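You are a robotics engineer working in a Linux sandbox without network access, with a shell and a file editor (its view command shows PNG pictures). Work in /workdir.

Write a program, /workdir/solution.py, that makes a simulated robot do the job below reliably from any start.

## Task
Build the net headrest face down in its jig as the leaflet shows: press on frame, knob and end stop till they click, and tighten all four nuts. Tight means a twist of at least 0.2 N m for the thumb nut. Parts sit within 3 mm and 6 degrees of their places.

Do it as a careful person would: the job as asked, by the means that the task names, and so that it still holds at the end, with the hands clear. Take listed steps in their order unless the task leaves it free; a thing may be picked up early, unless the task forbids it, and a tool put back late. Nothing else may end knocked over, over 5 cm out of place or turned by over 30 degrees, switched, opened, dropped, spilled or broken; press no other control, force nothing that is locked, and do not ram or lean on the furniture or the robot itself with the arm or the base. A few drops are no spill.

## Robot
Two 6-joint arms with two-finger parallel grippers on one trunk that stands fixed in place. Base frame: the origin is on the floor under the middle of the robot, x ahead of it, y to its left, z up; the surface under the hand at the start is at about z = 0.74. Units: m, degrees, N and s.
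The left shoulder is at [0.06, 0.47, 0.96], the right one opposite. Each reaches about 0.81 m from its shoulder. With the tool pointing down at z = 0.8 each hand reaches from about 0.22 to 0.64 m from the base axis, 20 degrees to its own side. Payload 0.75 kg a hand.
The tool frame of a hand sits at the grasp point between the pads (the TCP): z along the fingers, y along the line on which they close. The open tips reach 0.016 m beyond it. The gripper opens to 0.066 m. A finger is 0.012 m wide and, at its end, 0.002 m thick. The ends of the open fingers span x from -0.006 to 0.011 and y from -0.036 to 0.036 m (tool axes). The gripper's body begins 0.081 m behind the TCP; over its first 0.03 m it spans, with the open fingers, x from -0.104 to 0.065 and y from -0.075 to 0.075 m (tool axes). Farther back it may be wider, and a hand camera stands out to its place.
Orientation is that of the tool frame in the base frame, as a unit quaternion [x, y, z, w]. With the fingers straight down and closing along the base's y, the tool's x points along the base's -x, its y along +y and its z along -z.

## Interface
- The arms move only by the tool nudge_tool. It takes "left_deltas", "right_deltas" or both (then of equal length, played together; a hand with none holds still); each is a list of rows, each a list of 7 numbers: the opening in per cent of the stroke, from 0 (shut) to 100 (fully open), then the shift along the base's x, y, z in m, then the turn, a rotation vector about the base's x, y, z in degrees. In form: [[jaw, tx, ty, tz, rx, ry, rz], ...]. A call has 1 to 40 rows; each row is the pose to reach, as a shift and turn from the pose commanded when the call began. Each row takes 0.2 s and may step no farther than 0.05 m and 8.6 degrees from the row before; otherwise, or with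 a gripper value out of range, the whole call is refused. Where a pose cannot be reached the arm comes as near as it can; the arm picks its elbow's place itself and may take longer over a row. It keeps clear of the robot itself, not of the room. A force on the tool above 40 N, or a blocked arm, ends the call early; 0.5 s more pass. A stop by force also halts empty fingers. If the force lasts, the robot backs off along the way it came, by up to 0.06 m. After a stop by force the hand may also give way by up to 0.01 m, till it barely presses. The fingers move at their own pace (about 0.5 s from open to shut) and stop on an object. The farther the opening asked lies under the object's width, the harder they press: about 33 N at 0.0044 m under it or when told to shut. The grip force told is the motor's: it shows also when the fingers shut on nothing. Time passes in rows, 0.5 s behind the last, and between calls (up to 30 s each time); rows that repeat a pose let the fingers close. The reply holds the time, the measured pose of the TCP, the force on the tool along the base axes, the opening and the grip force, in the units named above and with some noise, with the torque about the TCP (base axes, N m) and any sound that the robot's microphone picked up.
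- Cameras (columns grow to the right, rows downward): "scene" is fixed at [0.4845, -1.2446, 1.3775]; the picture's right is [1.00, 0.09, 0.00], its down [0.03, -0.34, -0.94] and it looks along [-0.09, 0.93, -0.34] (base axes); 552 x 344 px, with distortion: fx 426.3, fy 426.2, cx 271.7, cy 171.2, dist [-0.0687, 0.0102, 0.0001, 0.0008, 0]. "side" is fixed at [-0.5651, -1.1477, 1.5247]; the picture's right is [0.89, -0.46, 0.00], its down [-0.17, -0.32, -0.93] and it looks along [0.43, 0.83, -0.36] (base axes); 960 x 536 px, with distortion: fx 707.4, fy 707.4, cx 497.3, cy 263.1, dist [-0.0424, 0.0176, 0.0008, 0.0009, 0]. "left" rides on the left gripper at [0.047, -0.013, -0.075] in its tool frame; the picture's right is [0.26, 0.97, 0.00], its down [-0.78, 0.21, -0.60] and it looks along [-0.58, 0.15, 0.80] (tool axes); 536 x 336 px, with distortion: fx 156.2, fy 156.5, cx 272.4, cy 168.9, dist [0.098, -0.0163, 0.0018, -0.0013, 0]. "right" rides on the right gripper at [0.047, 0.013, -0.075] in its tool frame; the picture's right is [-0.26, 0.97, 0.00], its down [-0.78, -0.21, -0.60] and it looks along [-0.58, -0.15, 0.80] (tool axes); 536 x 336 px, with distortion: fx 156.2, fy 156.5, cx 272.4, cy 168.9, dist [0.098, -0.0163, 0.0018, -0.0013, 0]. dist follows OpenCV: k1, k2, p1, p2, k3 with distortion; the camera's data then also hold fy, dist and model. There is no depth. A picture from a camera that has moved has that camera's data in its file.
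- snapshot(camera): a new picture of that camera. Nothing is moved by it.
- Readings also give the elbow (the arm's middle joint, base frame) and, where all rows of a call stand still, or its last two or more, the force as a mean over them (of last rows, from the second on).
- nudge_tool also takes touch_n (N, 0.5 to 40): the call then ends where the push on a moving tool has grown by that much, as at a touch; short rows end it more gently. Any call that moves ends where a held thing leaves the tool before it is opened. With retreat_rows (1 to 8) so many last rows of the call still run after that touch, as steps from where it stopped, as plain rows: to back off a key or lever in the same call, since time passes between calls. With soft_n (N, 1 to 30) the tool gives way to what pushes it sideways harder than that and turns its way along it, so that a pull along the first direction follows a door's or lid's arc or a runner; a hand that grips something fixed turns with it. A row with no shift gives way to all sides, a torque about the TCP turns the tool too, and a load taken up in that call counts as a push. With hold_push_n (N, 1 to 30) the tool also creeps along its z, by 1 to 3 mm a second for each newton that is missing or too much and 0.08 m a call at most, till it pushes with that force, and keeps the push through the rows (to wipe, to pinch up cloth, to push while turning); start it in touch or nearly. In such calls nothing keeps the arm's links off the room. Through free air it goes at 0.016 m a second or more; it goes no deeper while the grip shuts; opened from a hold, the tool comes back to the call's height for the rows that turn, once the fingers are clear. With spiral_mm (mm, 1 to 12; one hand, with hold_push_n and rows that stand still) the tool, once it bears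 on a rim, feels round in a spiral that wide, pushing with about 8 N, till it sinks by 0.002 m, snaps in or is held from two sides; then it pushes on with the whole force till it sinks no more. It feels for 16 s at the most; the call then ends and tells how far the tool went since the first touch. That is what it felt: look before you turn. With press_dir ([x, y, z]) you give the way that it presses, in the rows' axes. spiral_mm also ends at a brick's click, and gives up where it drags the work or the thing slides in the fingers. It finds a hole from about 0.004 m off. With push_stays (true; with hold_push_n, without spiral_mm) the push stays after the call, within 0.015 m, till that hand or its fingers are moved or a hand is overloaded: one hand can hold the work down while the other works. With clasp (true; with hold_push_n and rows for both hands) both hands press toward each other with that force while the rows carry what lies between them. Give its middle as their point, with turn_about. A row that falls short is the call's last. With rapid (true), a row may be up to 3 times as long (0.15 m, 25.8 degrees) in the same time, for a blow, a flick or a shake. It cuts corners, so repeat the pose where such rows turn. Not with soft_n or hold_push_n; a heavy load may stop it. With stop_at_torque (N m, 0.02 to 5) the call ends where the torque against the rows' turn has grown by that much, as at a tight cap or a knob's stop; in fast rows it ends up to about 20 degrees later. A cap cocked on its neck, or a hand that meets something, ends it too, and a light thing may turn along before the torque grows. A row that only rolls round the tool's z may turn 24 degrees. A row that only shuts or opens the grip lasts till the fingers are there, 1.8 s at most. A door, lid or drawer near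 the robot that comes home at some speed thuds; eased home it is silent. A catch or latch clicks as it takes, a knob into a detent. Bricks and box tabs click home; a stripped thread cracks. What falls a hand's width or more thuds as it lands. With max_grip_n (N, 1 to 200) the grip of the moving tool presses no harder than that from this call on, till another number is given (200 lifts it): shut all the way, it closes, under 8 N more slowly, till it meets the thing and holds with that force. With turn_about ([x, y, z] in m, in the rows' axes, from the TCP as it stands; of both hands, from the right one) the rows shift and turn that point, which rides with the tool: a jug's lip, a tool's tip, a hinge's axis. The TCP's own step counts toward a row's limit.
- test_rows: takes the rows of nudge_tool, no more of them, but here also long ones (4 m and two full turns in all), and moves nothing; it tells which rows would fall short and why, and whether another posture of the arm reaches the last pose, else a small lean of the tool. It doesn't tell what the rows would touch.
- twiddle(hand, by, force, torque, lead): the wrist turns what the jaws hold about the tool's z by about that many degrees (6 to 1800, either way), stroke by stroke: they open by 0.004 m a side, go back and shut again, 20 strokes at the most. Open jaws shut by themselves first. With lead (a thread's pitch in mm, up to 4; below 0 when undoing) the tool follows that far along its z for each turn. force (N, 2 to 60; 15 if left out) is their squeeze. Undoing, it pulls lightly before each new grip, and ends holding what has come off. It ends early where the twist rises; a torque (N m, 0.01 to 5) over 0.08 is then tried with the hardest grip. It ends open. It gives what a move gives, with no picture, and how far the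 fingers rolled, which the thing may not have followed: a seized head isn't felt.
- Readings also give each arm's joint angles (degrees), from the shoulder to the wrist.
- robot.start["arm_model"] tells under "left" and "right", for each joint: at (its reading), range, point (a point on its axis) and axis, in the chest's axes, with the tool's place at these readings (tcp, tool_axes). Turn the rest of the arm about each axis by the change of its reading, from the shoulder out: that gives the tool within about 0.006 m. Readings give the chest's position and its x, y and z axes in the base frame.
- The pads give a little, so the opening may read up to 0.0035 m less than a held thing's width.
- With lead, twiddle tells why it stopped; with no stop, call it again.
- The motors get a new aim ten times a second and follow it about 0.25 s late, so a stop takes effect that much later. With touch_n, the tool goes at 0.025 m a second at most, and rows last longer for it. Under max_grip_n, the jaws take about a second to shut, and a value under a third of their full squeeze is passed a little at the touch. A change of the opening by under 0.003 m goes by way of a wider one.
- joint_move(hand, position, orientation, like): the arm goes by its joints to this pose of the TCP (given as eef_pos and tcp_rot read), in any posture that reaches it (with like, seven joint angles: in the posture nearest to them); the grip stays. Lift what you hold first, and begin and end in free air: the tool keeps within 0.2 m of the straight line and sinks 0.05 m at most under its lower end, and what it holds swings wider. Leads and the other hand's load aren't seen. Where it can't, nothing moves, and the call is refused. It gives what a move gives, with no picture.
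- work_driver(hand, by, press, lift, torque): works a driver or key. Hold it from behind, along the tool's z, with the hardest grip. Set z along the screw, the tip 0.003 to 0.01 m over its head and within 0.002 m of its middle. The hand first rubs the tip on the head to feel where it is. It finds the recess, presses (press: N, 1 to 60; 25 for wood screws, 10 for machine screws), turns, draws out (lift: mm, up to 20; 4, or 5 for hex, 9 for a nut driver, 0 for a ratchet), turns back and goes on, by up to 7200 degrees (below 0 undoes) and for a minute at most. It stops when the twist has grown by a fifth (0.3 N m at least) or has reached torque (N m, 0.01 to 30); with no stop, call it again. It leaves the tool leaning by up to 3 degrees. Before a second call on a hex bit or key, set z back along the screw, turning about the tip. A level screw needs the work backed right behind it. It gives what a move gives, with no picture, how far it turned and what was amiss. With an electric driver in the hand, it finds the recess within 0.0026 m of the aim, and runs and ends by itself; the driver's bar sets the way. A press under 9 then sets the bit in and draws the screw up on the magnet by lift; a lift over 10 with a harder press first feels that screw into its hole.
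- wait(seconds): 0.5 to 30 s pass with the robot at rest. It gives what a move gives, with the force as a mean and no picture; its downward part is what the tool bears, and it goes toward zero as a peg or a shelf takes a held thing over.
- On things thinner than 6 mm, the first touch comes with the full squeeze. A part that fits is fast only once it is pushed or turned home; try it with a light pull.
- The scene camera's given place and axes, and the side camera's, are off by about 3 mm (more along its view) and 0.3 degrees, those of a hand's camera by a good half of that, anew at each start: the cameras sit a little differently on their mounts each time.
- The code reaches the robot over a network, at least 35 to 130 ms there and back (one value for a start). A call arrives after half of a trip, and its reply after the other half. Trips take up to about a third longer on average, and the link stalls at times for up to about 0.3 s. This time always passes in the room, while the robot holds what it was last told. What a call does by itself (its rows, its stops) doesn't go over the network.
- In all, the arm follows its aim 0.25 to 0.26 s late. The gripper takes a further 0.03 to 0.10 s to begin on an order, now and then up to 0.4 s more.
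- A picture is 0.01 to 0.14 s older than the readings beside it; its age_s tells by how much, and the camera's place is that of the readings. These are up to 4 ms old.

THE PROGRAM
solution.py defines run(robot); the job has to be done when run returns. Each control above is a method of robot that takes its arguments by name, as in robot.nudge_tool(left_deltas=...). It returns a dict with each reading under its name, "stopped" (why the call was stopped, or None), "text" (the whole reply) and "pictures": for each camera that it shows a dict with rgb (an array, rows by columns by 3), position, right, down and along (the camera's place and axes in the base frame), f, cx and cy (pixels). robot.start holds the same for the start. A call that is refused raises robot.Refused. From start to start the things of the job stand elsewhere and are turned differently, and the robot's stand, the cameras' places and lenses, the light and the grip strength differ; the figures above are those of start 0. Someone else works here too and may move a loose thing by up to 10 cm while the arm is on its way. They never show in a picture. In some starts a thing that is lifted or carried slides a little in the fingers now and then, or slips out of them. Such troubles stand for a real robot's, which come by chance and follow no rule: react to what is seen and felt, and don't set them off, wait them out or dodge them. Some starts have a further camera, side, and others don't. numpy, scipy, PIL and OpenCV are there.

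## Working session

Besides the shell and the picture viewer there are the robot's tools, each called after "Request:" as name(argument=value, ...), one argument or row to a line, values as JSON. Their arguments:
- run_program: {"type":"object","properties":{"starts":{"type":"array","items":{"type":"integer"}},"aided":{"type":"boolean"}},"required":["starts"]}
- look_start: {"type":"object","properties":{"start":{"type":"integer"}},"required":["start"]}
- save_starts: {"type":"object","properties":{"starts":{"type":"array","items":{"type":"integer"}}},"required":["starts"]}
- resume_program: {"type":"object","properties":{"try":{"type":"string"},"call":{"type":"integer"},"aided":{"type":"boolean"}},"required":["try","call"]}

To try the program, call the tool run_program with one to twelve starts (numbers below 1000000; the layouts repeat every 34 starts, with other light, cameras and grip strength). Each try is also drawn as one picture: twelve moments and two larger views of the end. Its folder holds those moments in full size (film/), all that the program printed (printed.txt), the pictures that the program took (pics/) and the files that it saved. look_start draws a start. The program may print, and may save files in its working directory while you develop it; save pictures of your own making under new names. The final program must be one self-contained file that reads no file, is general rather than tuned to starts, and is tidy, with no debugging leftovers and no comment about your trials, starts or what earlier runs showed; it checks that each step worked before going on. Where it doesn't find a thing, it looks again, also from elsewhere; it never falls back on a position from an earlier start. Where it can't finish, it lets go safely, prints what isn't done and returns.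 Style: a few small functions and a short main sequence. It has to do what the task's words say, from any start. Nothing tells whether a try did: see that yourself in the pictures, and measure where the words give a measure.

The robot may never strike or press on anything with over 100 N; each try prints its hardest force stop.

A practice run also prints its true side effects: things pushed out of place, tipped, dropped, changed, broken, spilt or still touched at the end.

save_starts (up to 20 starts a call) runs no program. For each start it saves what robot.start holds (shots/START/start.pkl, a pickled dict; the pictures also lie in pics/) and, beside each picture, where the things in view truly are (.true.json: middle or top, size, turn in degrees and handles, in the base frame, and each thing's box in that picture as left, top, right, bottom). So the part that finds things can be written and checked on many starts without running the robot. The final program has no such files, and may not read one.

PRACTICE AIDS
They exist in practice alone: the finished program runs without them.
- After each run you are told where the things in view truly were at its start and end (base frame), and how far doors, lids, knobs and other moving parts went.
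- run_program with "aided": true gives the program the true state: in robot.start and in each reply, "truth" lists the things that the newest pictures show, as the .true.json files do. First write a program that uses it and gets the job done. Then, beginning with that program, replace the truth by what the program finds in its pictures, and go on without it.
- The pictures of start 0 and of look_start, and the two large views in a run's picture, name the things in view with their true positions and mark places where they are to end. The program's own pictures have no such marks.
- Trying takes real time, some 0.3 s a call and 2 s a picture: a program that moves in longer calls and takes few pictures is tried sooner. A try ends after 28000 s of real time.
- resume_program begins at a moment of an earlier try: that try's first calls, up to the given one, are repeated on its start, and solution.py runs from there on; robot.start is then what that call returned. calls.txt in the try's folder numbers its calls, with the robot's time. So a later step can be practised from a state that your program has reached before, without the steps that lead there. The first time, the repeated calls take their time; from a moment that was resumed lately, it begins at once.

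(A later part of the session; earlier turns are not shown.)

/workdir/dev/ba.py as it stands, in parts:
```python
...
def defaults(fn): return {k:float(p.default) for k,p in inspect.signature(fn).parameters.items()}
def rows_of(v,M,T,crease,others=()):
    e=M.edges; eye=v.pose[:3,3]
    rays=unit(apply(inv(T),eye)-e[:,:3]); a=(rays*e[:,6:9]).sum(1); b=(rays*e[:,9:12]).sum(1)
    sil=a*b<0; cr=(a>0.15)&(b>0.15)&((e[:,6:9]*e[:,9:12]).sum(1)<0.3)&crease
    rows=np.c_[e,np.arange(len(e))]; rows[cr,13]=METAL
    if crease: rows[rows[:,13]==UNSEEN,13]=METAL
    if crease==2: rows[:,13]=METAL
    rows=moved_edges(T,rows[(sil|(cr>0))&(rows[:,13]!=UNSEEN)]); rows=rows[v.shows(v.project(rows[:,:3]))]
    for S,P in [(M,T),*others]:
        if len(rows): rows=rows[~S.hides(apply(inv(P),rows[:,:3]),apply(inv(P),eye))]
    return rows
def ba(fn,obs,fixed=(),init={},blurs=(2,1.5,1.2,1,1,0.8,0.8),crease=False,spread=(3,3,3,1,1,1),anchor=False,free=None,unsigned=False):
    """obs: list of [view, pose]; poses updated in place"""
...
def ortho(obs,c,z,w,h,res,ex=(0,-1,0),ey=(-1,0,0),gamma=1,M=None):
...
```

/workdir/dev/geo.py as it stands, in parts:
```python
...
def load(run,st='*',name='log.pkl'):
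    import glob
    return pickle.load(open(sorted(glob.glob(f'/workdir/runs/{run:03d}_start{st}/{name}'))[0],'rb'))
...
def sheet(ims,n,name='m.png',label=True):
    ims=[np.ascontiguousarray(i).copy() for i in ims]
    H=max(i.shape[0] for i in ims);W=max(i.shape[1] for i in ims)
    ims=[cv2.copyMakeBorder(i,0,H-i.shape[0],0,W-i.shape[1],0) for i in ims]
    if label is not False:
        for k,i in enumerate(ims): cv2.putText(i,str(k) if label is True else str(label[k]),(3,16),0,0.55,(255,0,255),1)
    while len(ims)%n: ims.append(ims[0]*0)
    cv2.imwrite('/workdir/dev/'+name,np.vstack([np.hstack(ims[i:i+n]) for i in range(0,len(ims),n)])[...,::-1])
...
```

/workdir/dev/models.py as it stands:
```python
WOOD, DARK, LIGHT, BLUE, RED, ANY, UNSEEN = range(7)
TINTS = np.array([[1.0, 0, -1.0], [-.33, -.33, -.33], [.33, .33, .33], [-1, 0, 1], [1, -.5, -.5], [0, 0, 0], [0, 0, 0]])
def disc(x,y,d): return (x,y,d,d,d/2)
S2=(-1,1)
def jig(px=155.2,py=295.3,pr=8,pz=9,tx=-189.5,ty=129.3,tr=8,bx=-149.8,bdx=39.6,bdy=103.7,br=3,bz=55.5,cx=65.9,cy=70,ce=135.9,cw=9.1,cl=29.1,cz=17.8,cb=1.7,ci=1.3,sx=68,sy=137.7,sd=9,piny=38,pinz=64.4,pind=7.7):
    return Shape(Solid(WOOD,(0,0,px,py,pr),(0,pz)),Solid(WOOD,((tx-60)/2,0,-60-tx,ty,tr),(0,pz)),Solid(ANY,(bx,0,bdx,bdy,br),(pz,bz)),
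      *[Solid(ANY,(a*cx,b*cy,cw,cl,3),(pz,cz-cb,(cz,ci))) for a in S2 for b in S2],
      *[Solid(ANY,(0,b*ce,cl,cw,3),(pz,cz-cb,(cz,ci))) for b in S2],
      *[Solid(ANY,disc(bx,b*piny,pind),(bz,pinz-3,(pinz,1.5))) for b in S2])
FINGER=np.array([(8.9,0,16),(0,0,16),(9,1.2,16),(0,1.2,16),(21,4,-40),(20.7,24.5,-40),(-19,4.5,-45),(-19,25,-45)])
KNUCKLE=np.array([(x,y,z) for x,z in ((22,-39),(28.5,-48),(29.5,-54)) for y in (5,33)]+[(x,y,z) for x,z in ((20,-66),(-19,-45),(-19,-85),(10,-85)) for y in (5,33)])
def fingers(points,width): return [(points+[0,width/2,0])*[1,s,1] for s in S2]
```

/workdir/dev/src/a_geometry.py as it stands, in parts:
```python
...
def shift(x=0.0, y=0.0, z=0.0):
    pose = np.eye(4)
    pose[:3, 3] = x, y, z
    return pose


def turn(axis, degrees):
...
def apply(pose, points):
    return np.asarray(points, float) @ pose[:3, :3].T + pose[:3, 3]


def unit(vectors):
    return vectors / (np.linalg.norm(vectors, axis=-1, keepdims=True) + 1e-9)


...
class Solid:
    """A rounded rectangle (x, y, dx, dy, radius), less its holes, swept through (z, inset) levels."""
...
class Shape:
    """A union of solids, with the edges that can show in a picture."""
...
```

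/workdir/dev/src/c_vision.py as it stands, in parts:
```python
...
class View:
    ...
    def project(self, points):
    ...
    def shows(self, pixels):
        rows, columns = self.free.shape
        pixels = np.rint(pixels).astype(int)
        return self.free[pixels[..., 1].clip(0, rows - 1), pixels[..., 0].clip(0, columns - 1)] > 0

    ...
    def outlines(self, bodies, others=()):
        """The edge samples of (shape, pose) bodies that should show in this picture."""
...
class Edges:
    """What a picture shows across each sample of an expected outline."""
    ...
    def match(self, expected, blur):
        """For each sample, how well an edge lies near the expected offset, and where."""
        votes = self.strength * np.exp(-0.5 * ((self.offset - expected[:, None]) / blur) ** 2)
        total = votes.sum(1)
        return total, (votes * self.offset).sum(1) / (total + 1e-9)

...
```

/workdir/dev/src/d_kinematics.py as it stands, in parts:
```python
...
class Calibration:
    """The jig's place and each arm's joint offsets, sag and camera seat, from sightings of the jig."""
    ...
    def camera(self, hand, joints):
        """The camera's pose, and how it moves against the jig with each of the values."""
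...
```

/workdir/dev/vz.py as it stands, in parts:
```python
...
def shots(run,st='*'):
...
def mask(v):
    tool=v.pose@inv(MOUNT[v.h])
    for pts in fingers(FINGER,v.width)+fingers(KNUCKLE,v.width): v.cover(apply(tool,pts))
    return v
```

```bash
cd /workdir/dev; cat > d16.py <<'E'
from ba import *
C=Calibration();C.values=pickle.load(open('cal.pkl','rb'))[16]
V=shots(6)+shots(10,16)
for k,v in enumerate(V): v.pose=C.camera(v.h,v.q)[0];mask(v);v.k=k
TR=load(6)[0]['r']['truth']
def where(name,n=0):
    t=[t for t in TR if t['name']==name][n];return shift(t['centre'][0]*1e3,t['centre'][1]*1e3,740)@turn('z',t['yaw'])
def near(T,n,r=10,z=7):
    c=apply(T,[0,0,z]);o=[v for v in V if v.shows(v.project(c+np.r_[np.eye(3),-np.eye(3)]*r)).all() and apply(inv(v.pose),c)[2]>0]
    o.sort(key=lambda v:np.linalg.norm(v.pose[:3,3]-c));return o[:n]
def zoom(v,c,size,px=380,gamma=0.7,bodies=None):
    "virtual upright camera looking at c"
    z=unit(c-v.pose[:3,3]);x=unit(np.cross(z,[0,0,1]));y=np.cross(z,x)
    g=(np.arange(px)-px/2+.5)*size/px;X=c+g[None,:,None]*x+g[:,None,None]*y
    im=(255*(cv2.remap(v.rgb,v.project(X).astype('f4'),None,cv2.INTER_CUBIC).clip(0,255)/255)**gamma).astype('u1')
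    if bodies:
        rows=v.outlines(bodies)
        if len(rows):
            e=Edges(v,rows,3);f,_=e.match(np.zeros(len(rows)),0.8);d=rows[:,:3]-v.pose[:3,3];d=d/(d@z)[:,None]*np.linalg.norm(c-v.pose[:3,3])
            for p,k in zip(np.c_[d@x,d@y]*px/size+px/2-.5,f): cv2.circle(im,tuple(np.rint(p*16).astype(int).tolist()),16,(0,255,0) if k>0.4 else (255,0,0),-1,cv2.LINE_AA,4)
    return im
E
cat > t.py <<'E'
from d16 import *
for t in TR: print(t['name'],np.array(t['centre'])*1e3,np.array(t['size'])*1e3,t['yaw'],t.get('tilt'))
ims=[];lab=[]
for name,n,size in (('pivot clamp',0,70),('pivot liner',0,45),('pivot liner',1,45),('tilt pawl',0,45)):
    T=where(name,n)
    for v in near(T,5): ims.append(zoom(v,apply(T,[0,0,7]),size));lab.append(v.k)
sheet(ims,5,label=lab)
E
python t.py
```

```text
net panel [430. 328. 751.] [260. 120.  23.] 1.0 0
neck cushion [ 402. -224.  751.] [160.  28.  22.] 174.0 0
tilt pawl [ 623. -411.  747.] [24. 14. 14.] -80.0 0
collar saddle [ 560. -154.  770.] [108.  44.  61.] -47.0 0
lift pawl [ 275. -400.  746.] [26. 75. 12.] -56.0 0
headrest post [ 433. -325.  752.] [100. 205.  54.] -90.0 9
collar cover [ 348. -117.  746.] [108.  44.  12.] -60.0 0
pivot liner [ 214. -174.  748.] [16. 24. 16.] -168.0 0
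pivot clamp [365. 167. 746.] [45. 26. 13.] 160.0 0
pivot liner [273.  82. 748.] [16. 24. 16.] 165.0 0
pivot clamp [244. 181. 746.] [45. 26. 13.] 43.0 0
headrest frame [404. 533. 769.] [264. 124.  58.] 162.0 0
coat knob [303. -23. 754.] [28. 28. 28.] -7.0 0
end stop [ 251. -114.  747.] [22. 22. 14.] 75.0 0
thumb nut [ 262. -162.  747.] [26. 26. 14.] -111.0 0
thumb nut [243. 341. 747.] [26. 26. 14.] -6.0 0
```

View /workdir/dev/m.png

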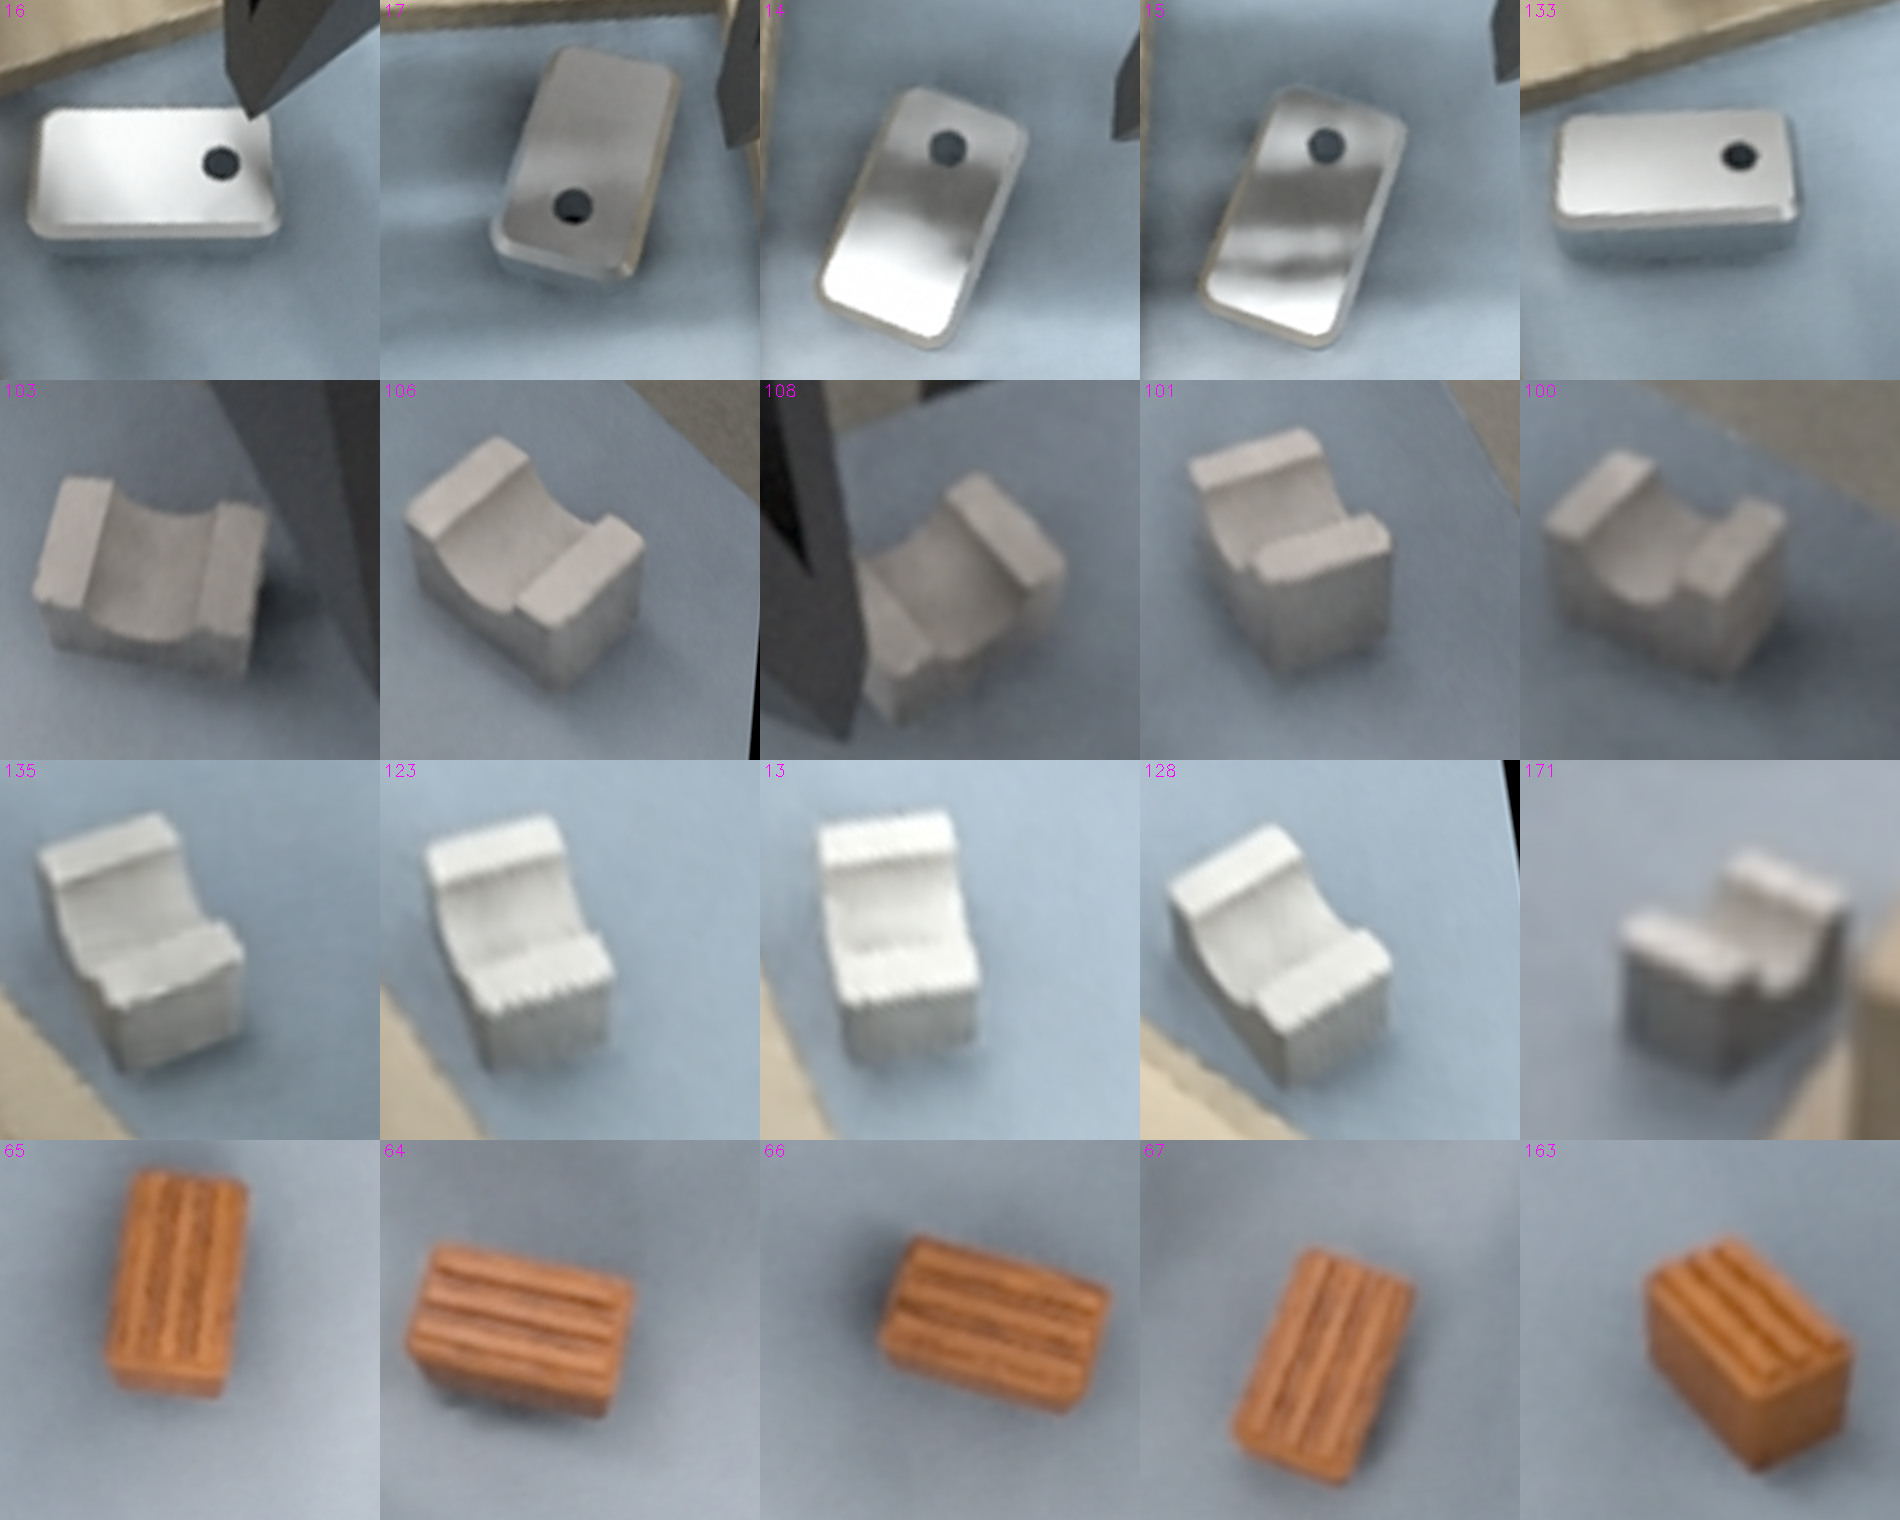

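```bash
cd /workdir/dev; cat > t.py <<'E'
from d16 import *
ims=[];lab=[]
def low(T,z):
    c=apply(T,[0,0,z]);o=near(T,25,15,z);o.sort(key=lambda v:np.linalg.norm(v.pose[:3,3]-c)*(0.3+unit(v.pose[:3,3]-c)[2])**2);return o
for name,n,size,z in (('collar saddle',0,130,28),('lift pawl',0,90,6),('headrest post',0,230,20)):
    T=where(name,n)
    for v in near(T,2,15,z)+low(T,z)[:3]: ims.append(zoom(v,apply(T,[0,0,z]),size,gamma=.55));lab.append(v.k)
for name,n,size,z in (('collar cover',0,130,6),('neck cushion',0,170,10),('coat knob',0,50,14),('end stop',0,40,7),('thumb nut',0,40,7)):
    T=where(name,n)
    for v in low(T,z)[:1]: ims.append(zoom(v,apply(T,[0,0,z]),size));lab.append(v.k)
sheet(ims,5,label=lab)
E
python t.py
```

```text
(no output)
```

View /workdir/dev/m.png

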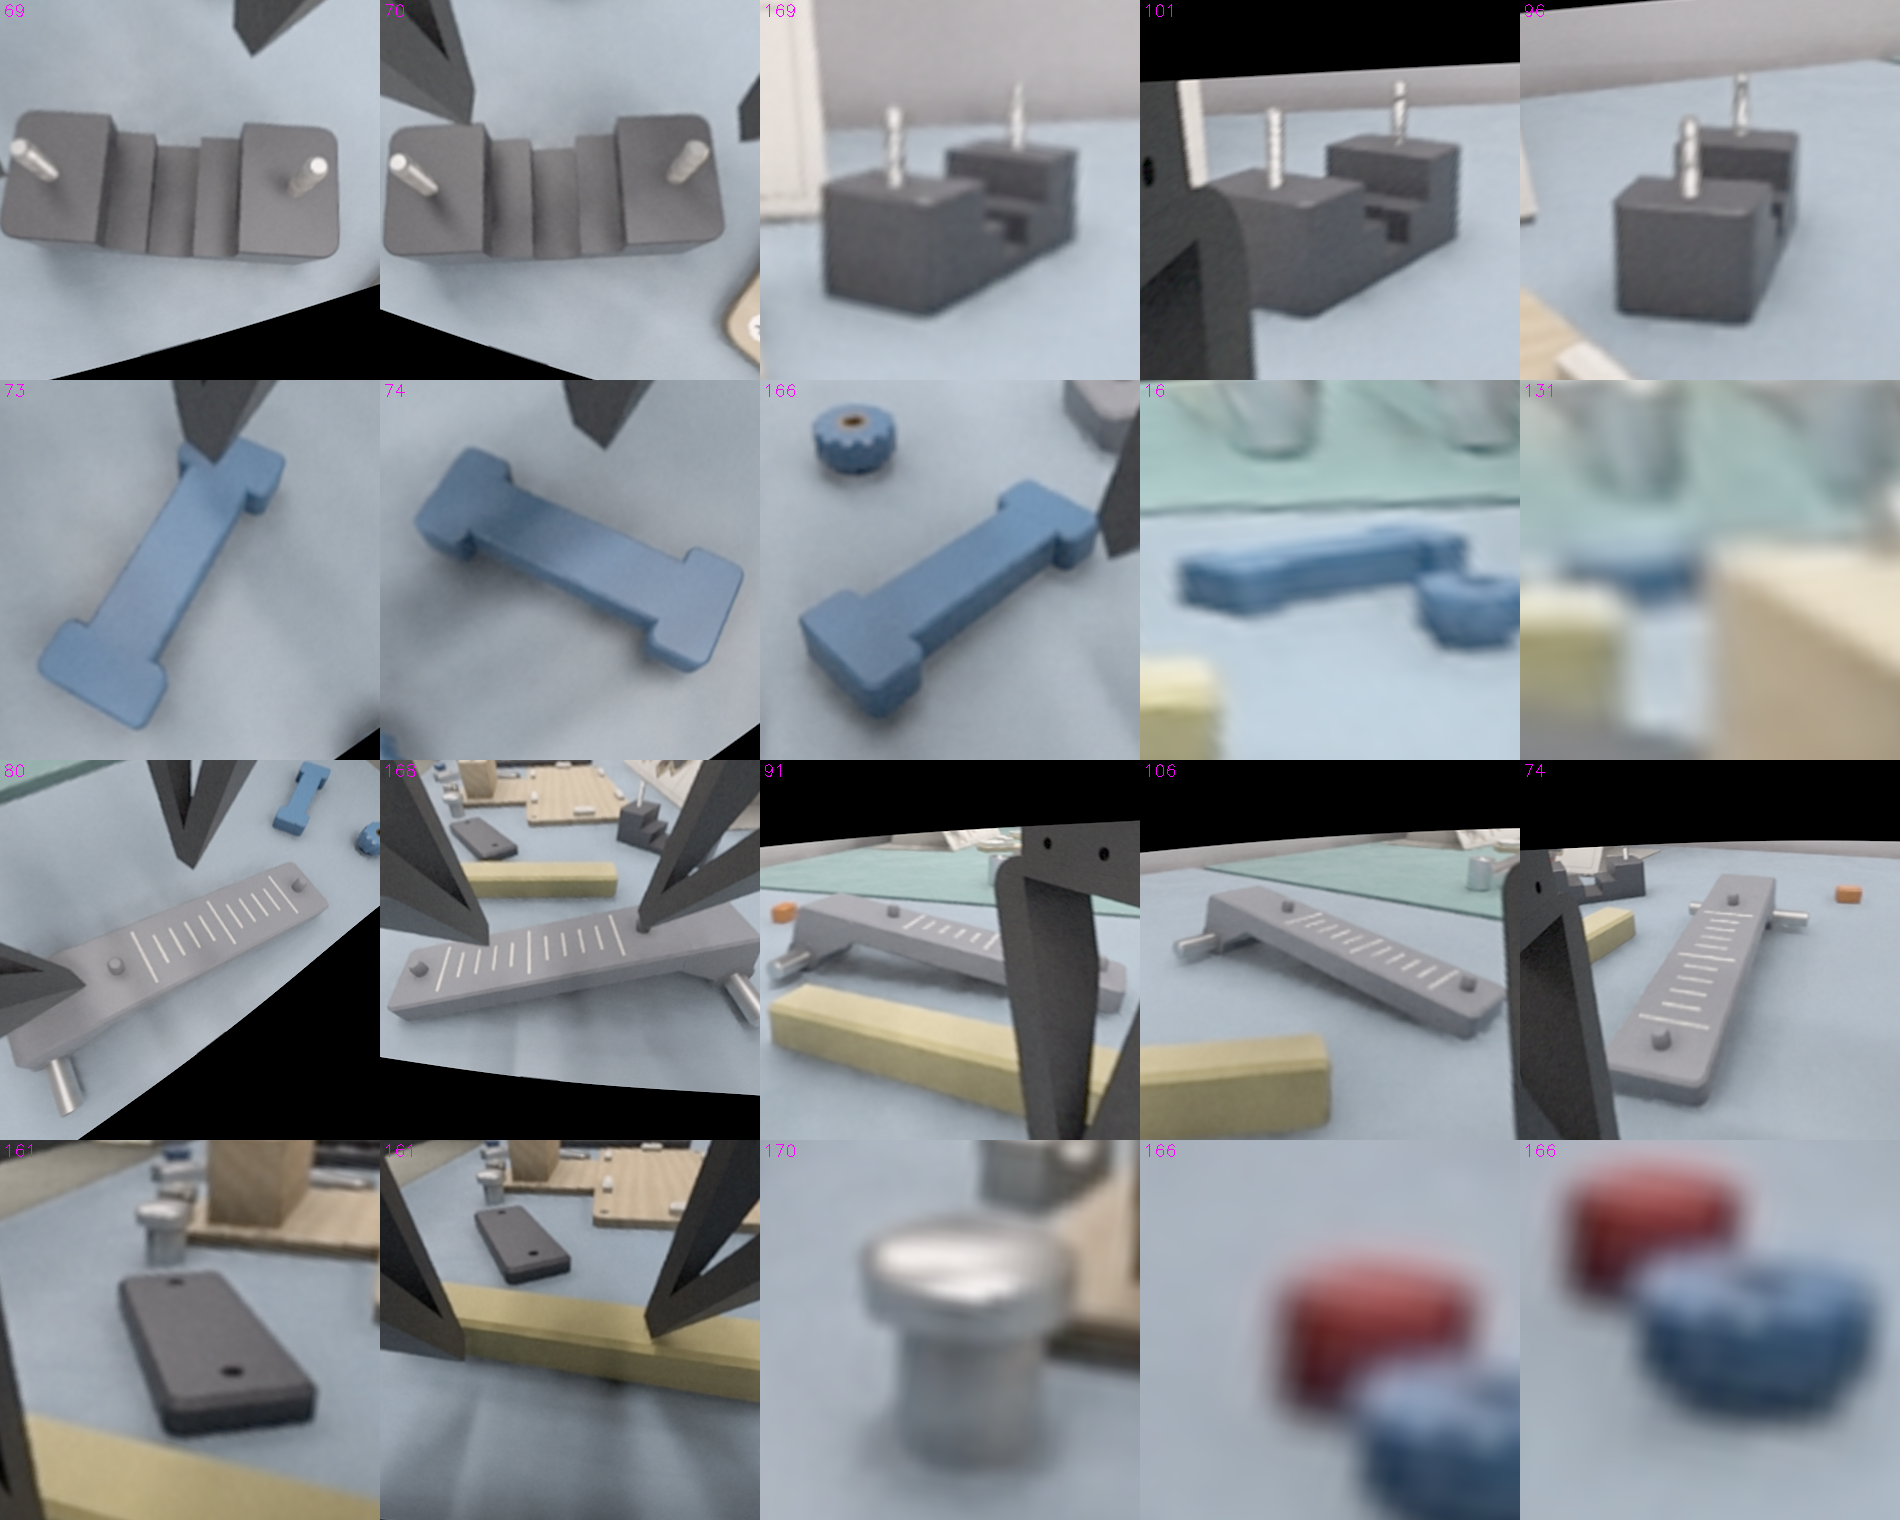

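```bash
cd /workdir/dev; python - <<'E'
s=open('ba.py').read()
a=s.index("def rows_of");b=s.index("def ba(")
s=s[:a]+'''def rows_of(v,M,T,crease,others=()):
    import copy
    N=copy.copy(M);N.edges=np.c_[M.edges,np.arange(len(M.edges))]
    return v.outlines([(N,T)],others)
def prep(M,T,views,spread=(3,3,2,.4,.4,1.5),reach=10,least=0.3):
    obs=[]
    for v in views:
        mv,sh,I=fit(v,[(M,T)],T,spread,reach=reach)
        if sh>least: obs.append([v,mv@T])
    return obs
'''+s[b:]
s=s.replace("METAL","ANY")
open('ba.py','w').write(s)
E
cat >> models.py <<'E'
def ring(dx=120,dy=260,r=36,h=16,hx=0,hdx=92,hdy=232,hr=22):
    return Shape(Solid(DARK,(0,0,dx,dy,r),(0,h),[(hx,0,hdx,hdy,hr)]))
E
cat > t.py <<'E'
from d16 import *
T=where('net panel')@turn('z',90);o=prep(ring(),T,V[:13]+V[131:133]+V[36:46]);p=ba(ring,o,fixed=('dy',),anchor=True,spread=(2,2,1,.3,.3,1),blurs=(3,2,2,1.5,1.2,1,1,.8))
ims=[ortho(o,(0,0),z,280,140,0.3,gamma=.55) for z in (p['h'],9)]
T=where('headrest frame')@turn('z',90);i=dict(dx=124,dy=264,r=38,h=12,hx=19,hdx=56,hdy=220,hr=18)
for a in (0,180):
    o2=prep(ring(**i),T@turn('z',a),V[23:36]+V[136:138],least=0.55);print(a,len(o2))
    if len(o2)>7: break
p=ba(ring,o2,fixed=('dy',),init=i,anchor=True,spread=(2,2,1,.3,.3,1),blurs=(3,2,2,1.5,1.2,1,1,.8))
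ims+=[ortho(o2,(0,0),z,280,140,0.3,gamma=.55) for z in (p['h'],p['h']+6)]
ims+=[np.hstack([zoom(V[k],apply(TT,[0,0,10]),s,466,.5) for k in ks]) for TT,ks,s in ((T,(136,137),170),(where('net panel'),(131,132),200))]
sheet(ims,2)
E
python t.py
```

```text
ring 21 share 0.71 dx=119.77, r=35.40, h=15.96, hx=0.06, hdx=89.34, hdy=229.28, hr=22.99
0 5
180 0
ring 0 share nan dx=124.00?, r=38.00?, h=12.00?, hx=19.00?, hdx=56.00?, hdy=220.00?, hr=18.00?
numpy/_core/fromnumeric.py:3860: RuntimeWarning: Mean of empty slice.
  return _methods._mean(a, axis=axis, dtype=dtype,
numpy/_core/_methods.py:144: RuntimeWarning: invalid value encountered in scalar divide
  ret = ret.dtype.type(ret / rcount)
Traceback (most recent call last):
  File "/workdir/dev/t.py", line 9, in <module>
    ims+=[ortho(o2,(0,0),z,280,140,0.3,gamma=.55) for z in (p['h'],p['h']+6)]
          ~~~~~^^^^^^^^^^^^^^^^^^^^^^^^^^^^^^^^^^
  File "/workdir/dev/ba.py", line 51, in ortho
    im=(255*(np.clip(acc/(ws[...,None]+1e-30),0,255)/255)**gamma).astype('u1')
                          ~~^^^^^^^^^^
TypeError: 'int' object is not subscriptable
```

View /workdir/dev/m.png

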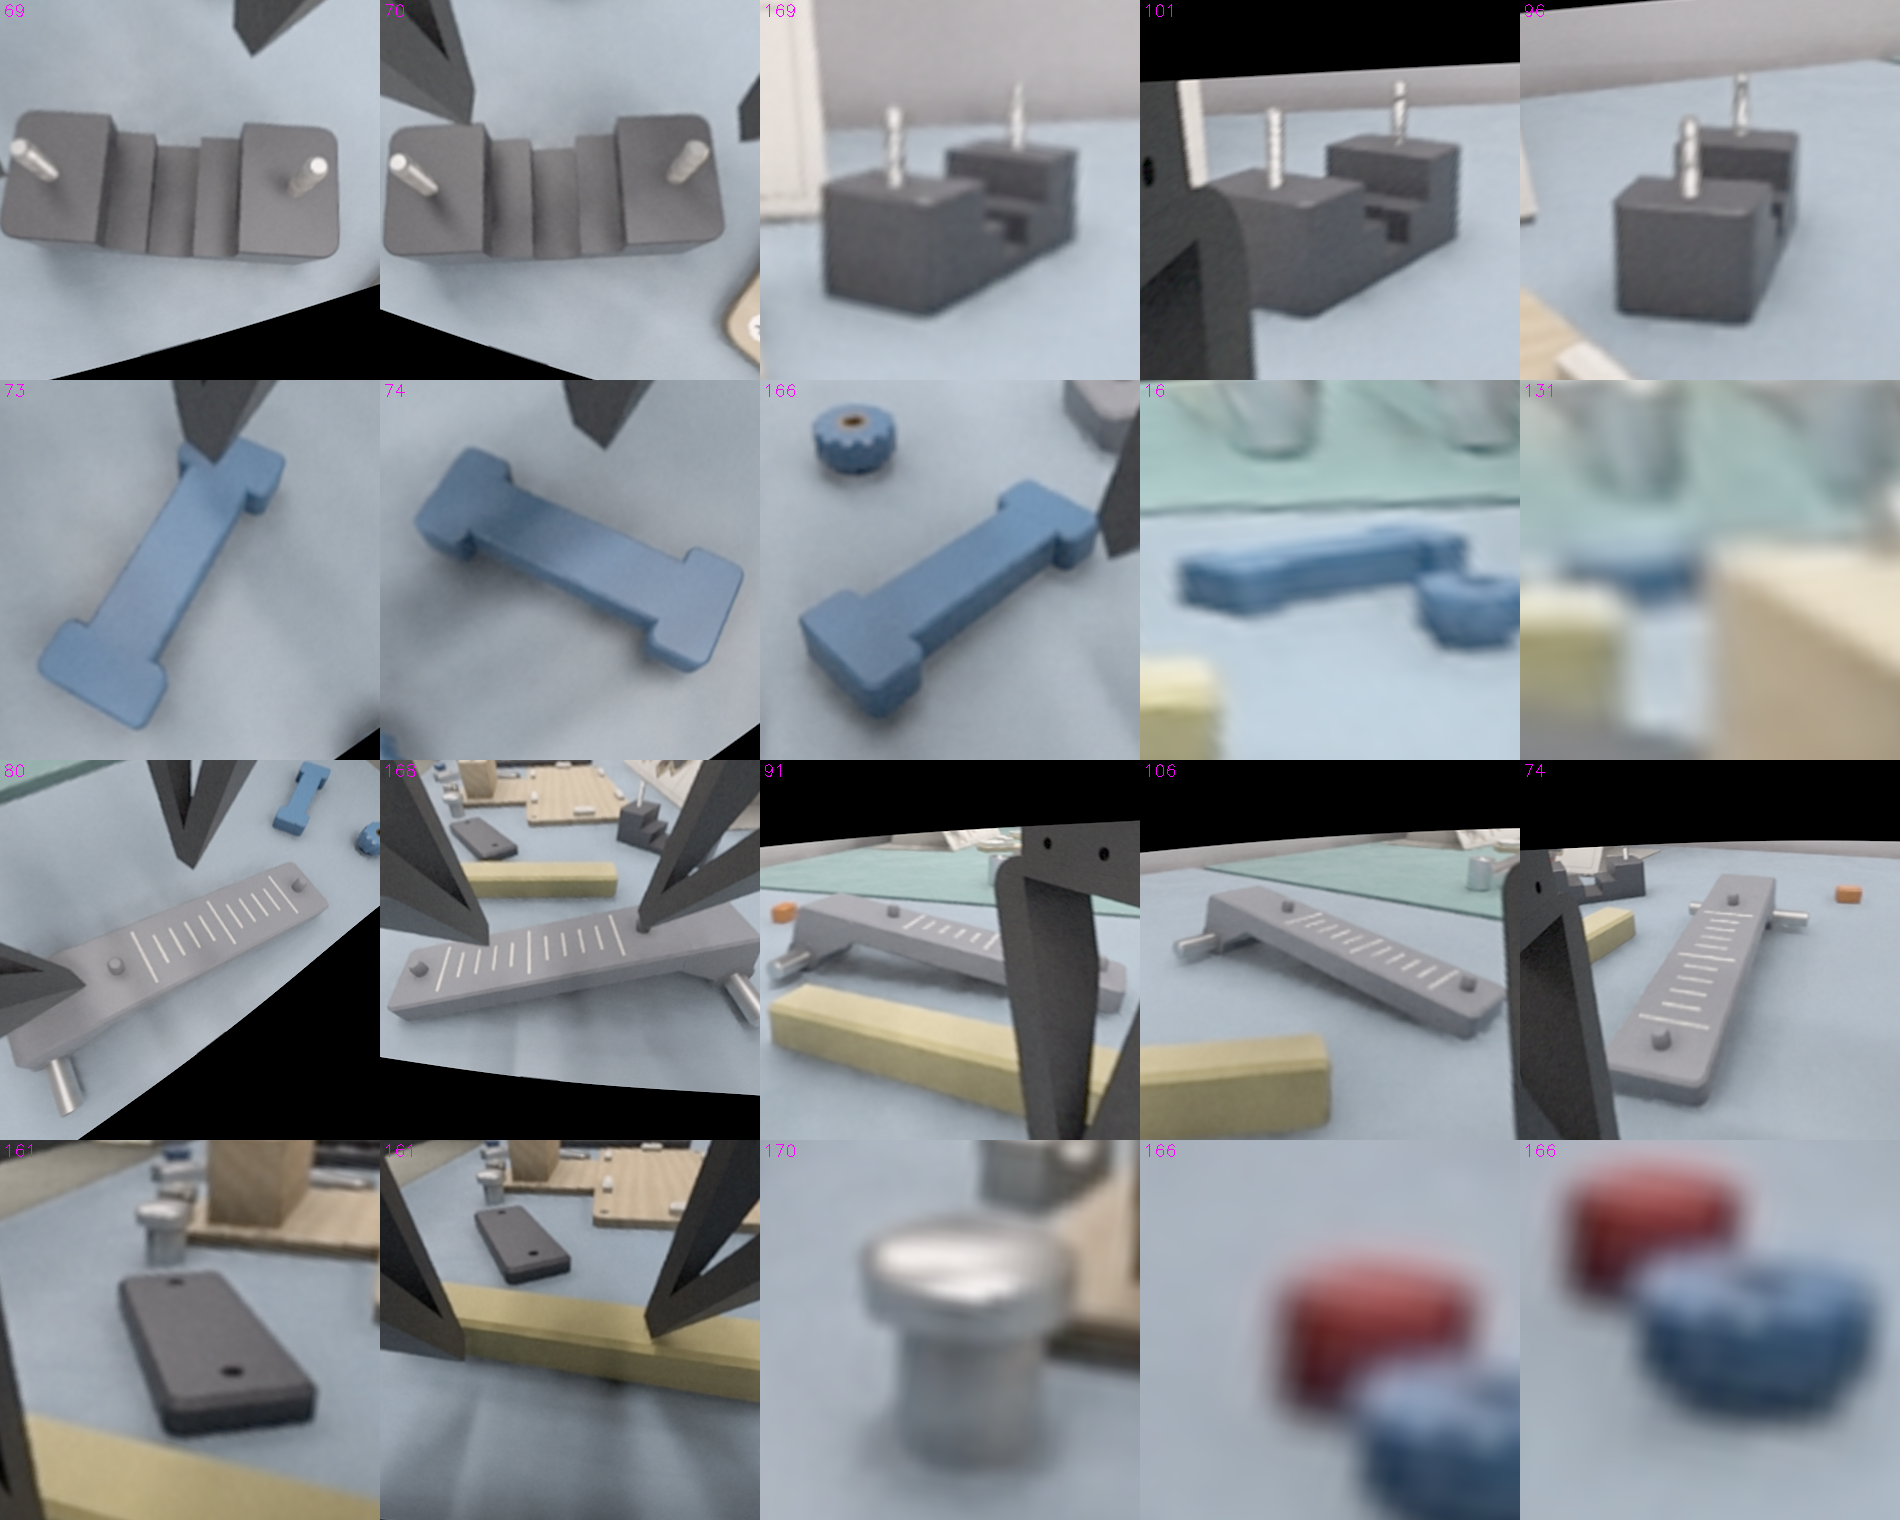

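```bash
cd /workdir/dev; rm m.png; sed -i 's/for a in (0,180):/for a in (0,):/; s/least=0.55/least=0.35/' t.py; python t.py
```

```text
ring 21 share 0.71 dx=119.77, r=35.40, h=15.96, hx=0.06, hdx=89.34, hdy=229.28, hr=22.99
0 14
ring 14 share 0.80 dx=123.37, r=38.33, h=14.54, hx=17.95, hdx=52.71, hdy=225.36, hr=18.59
```

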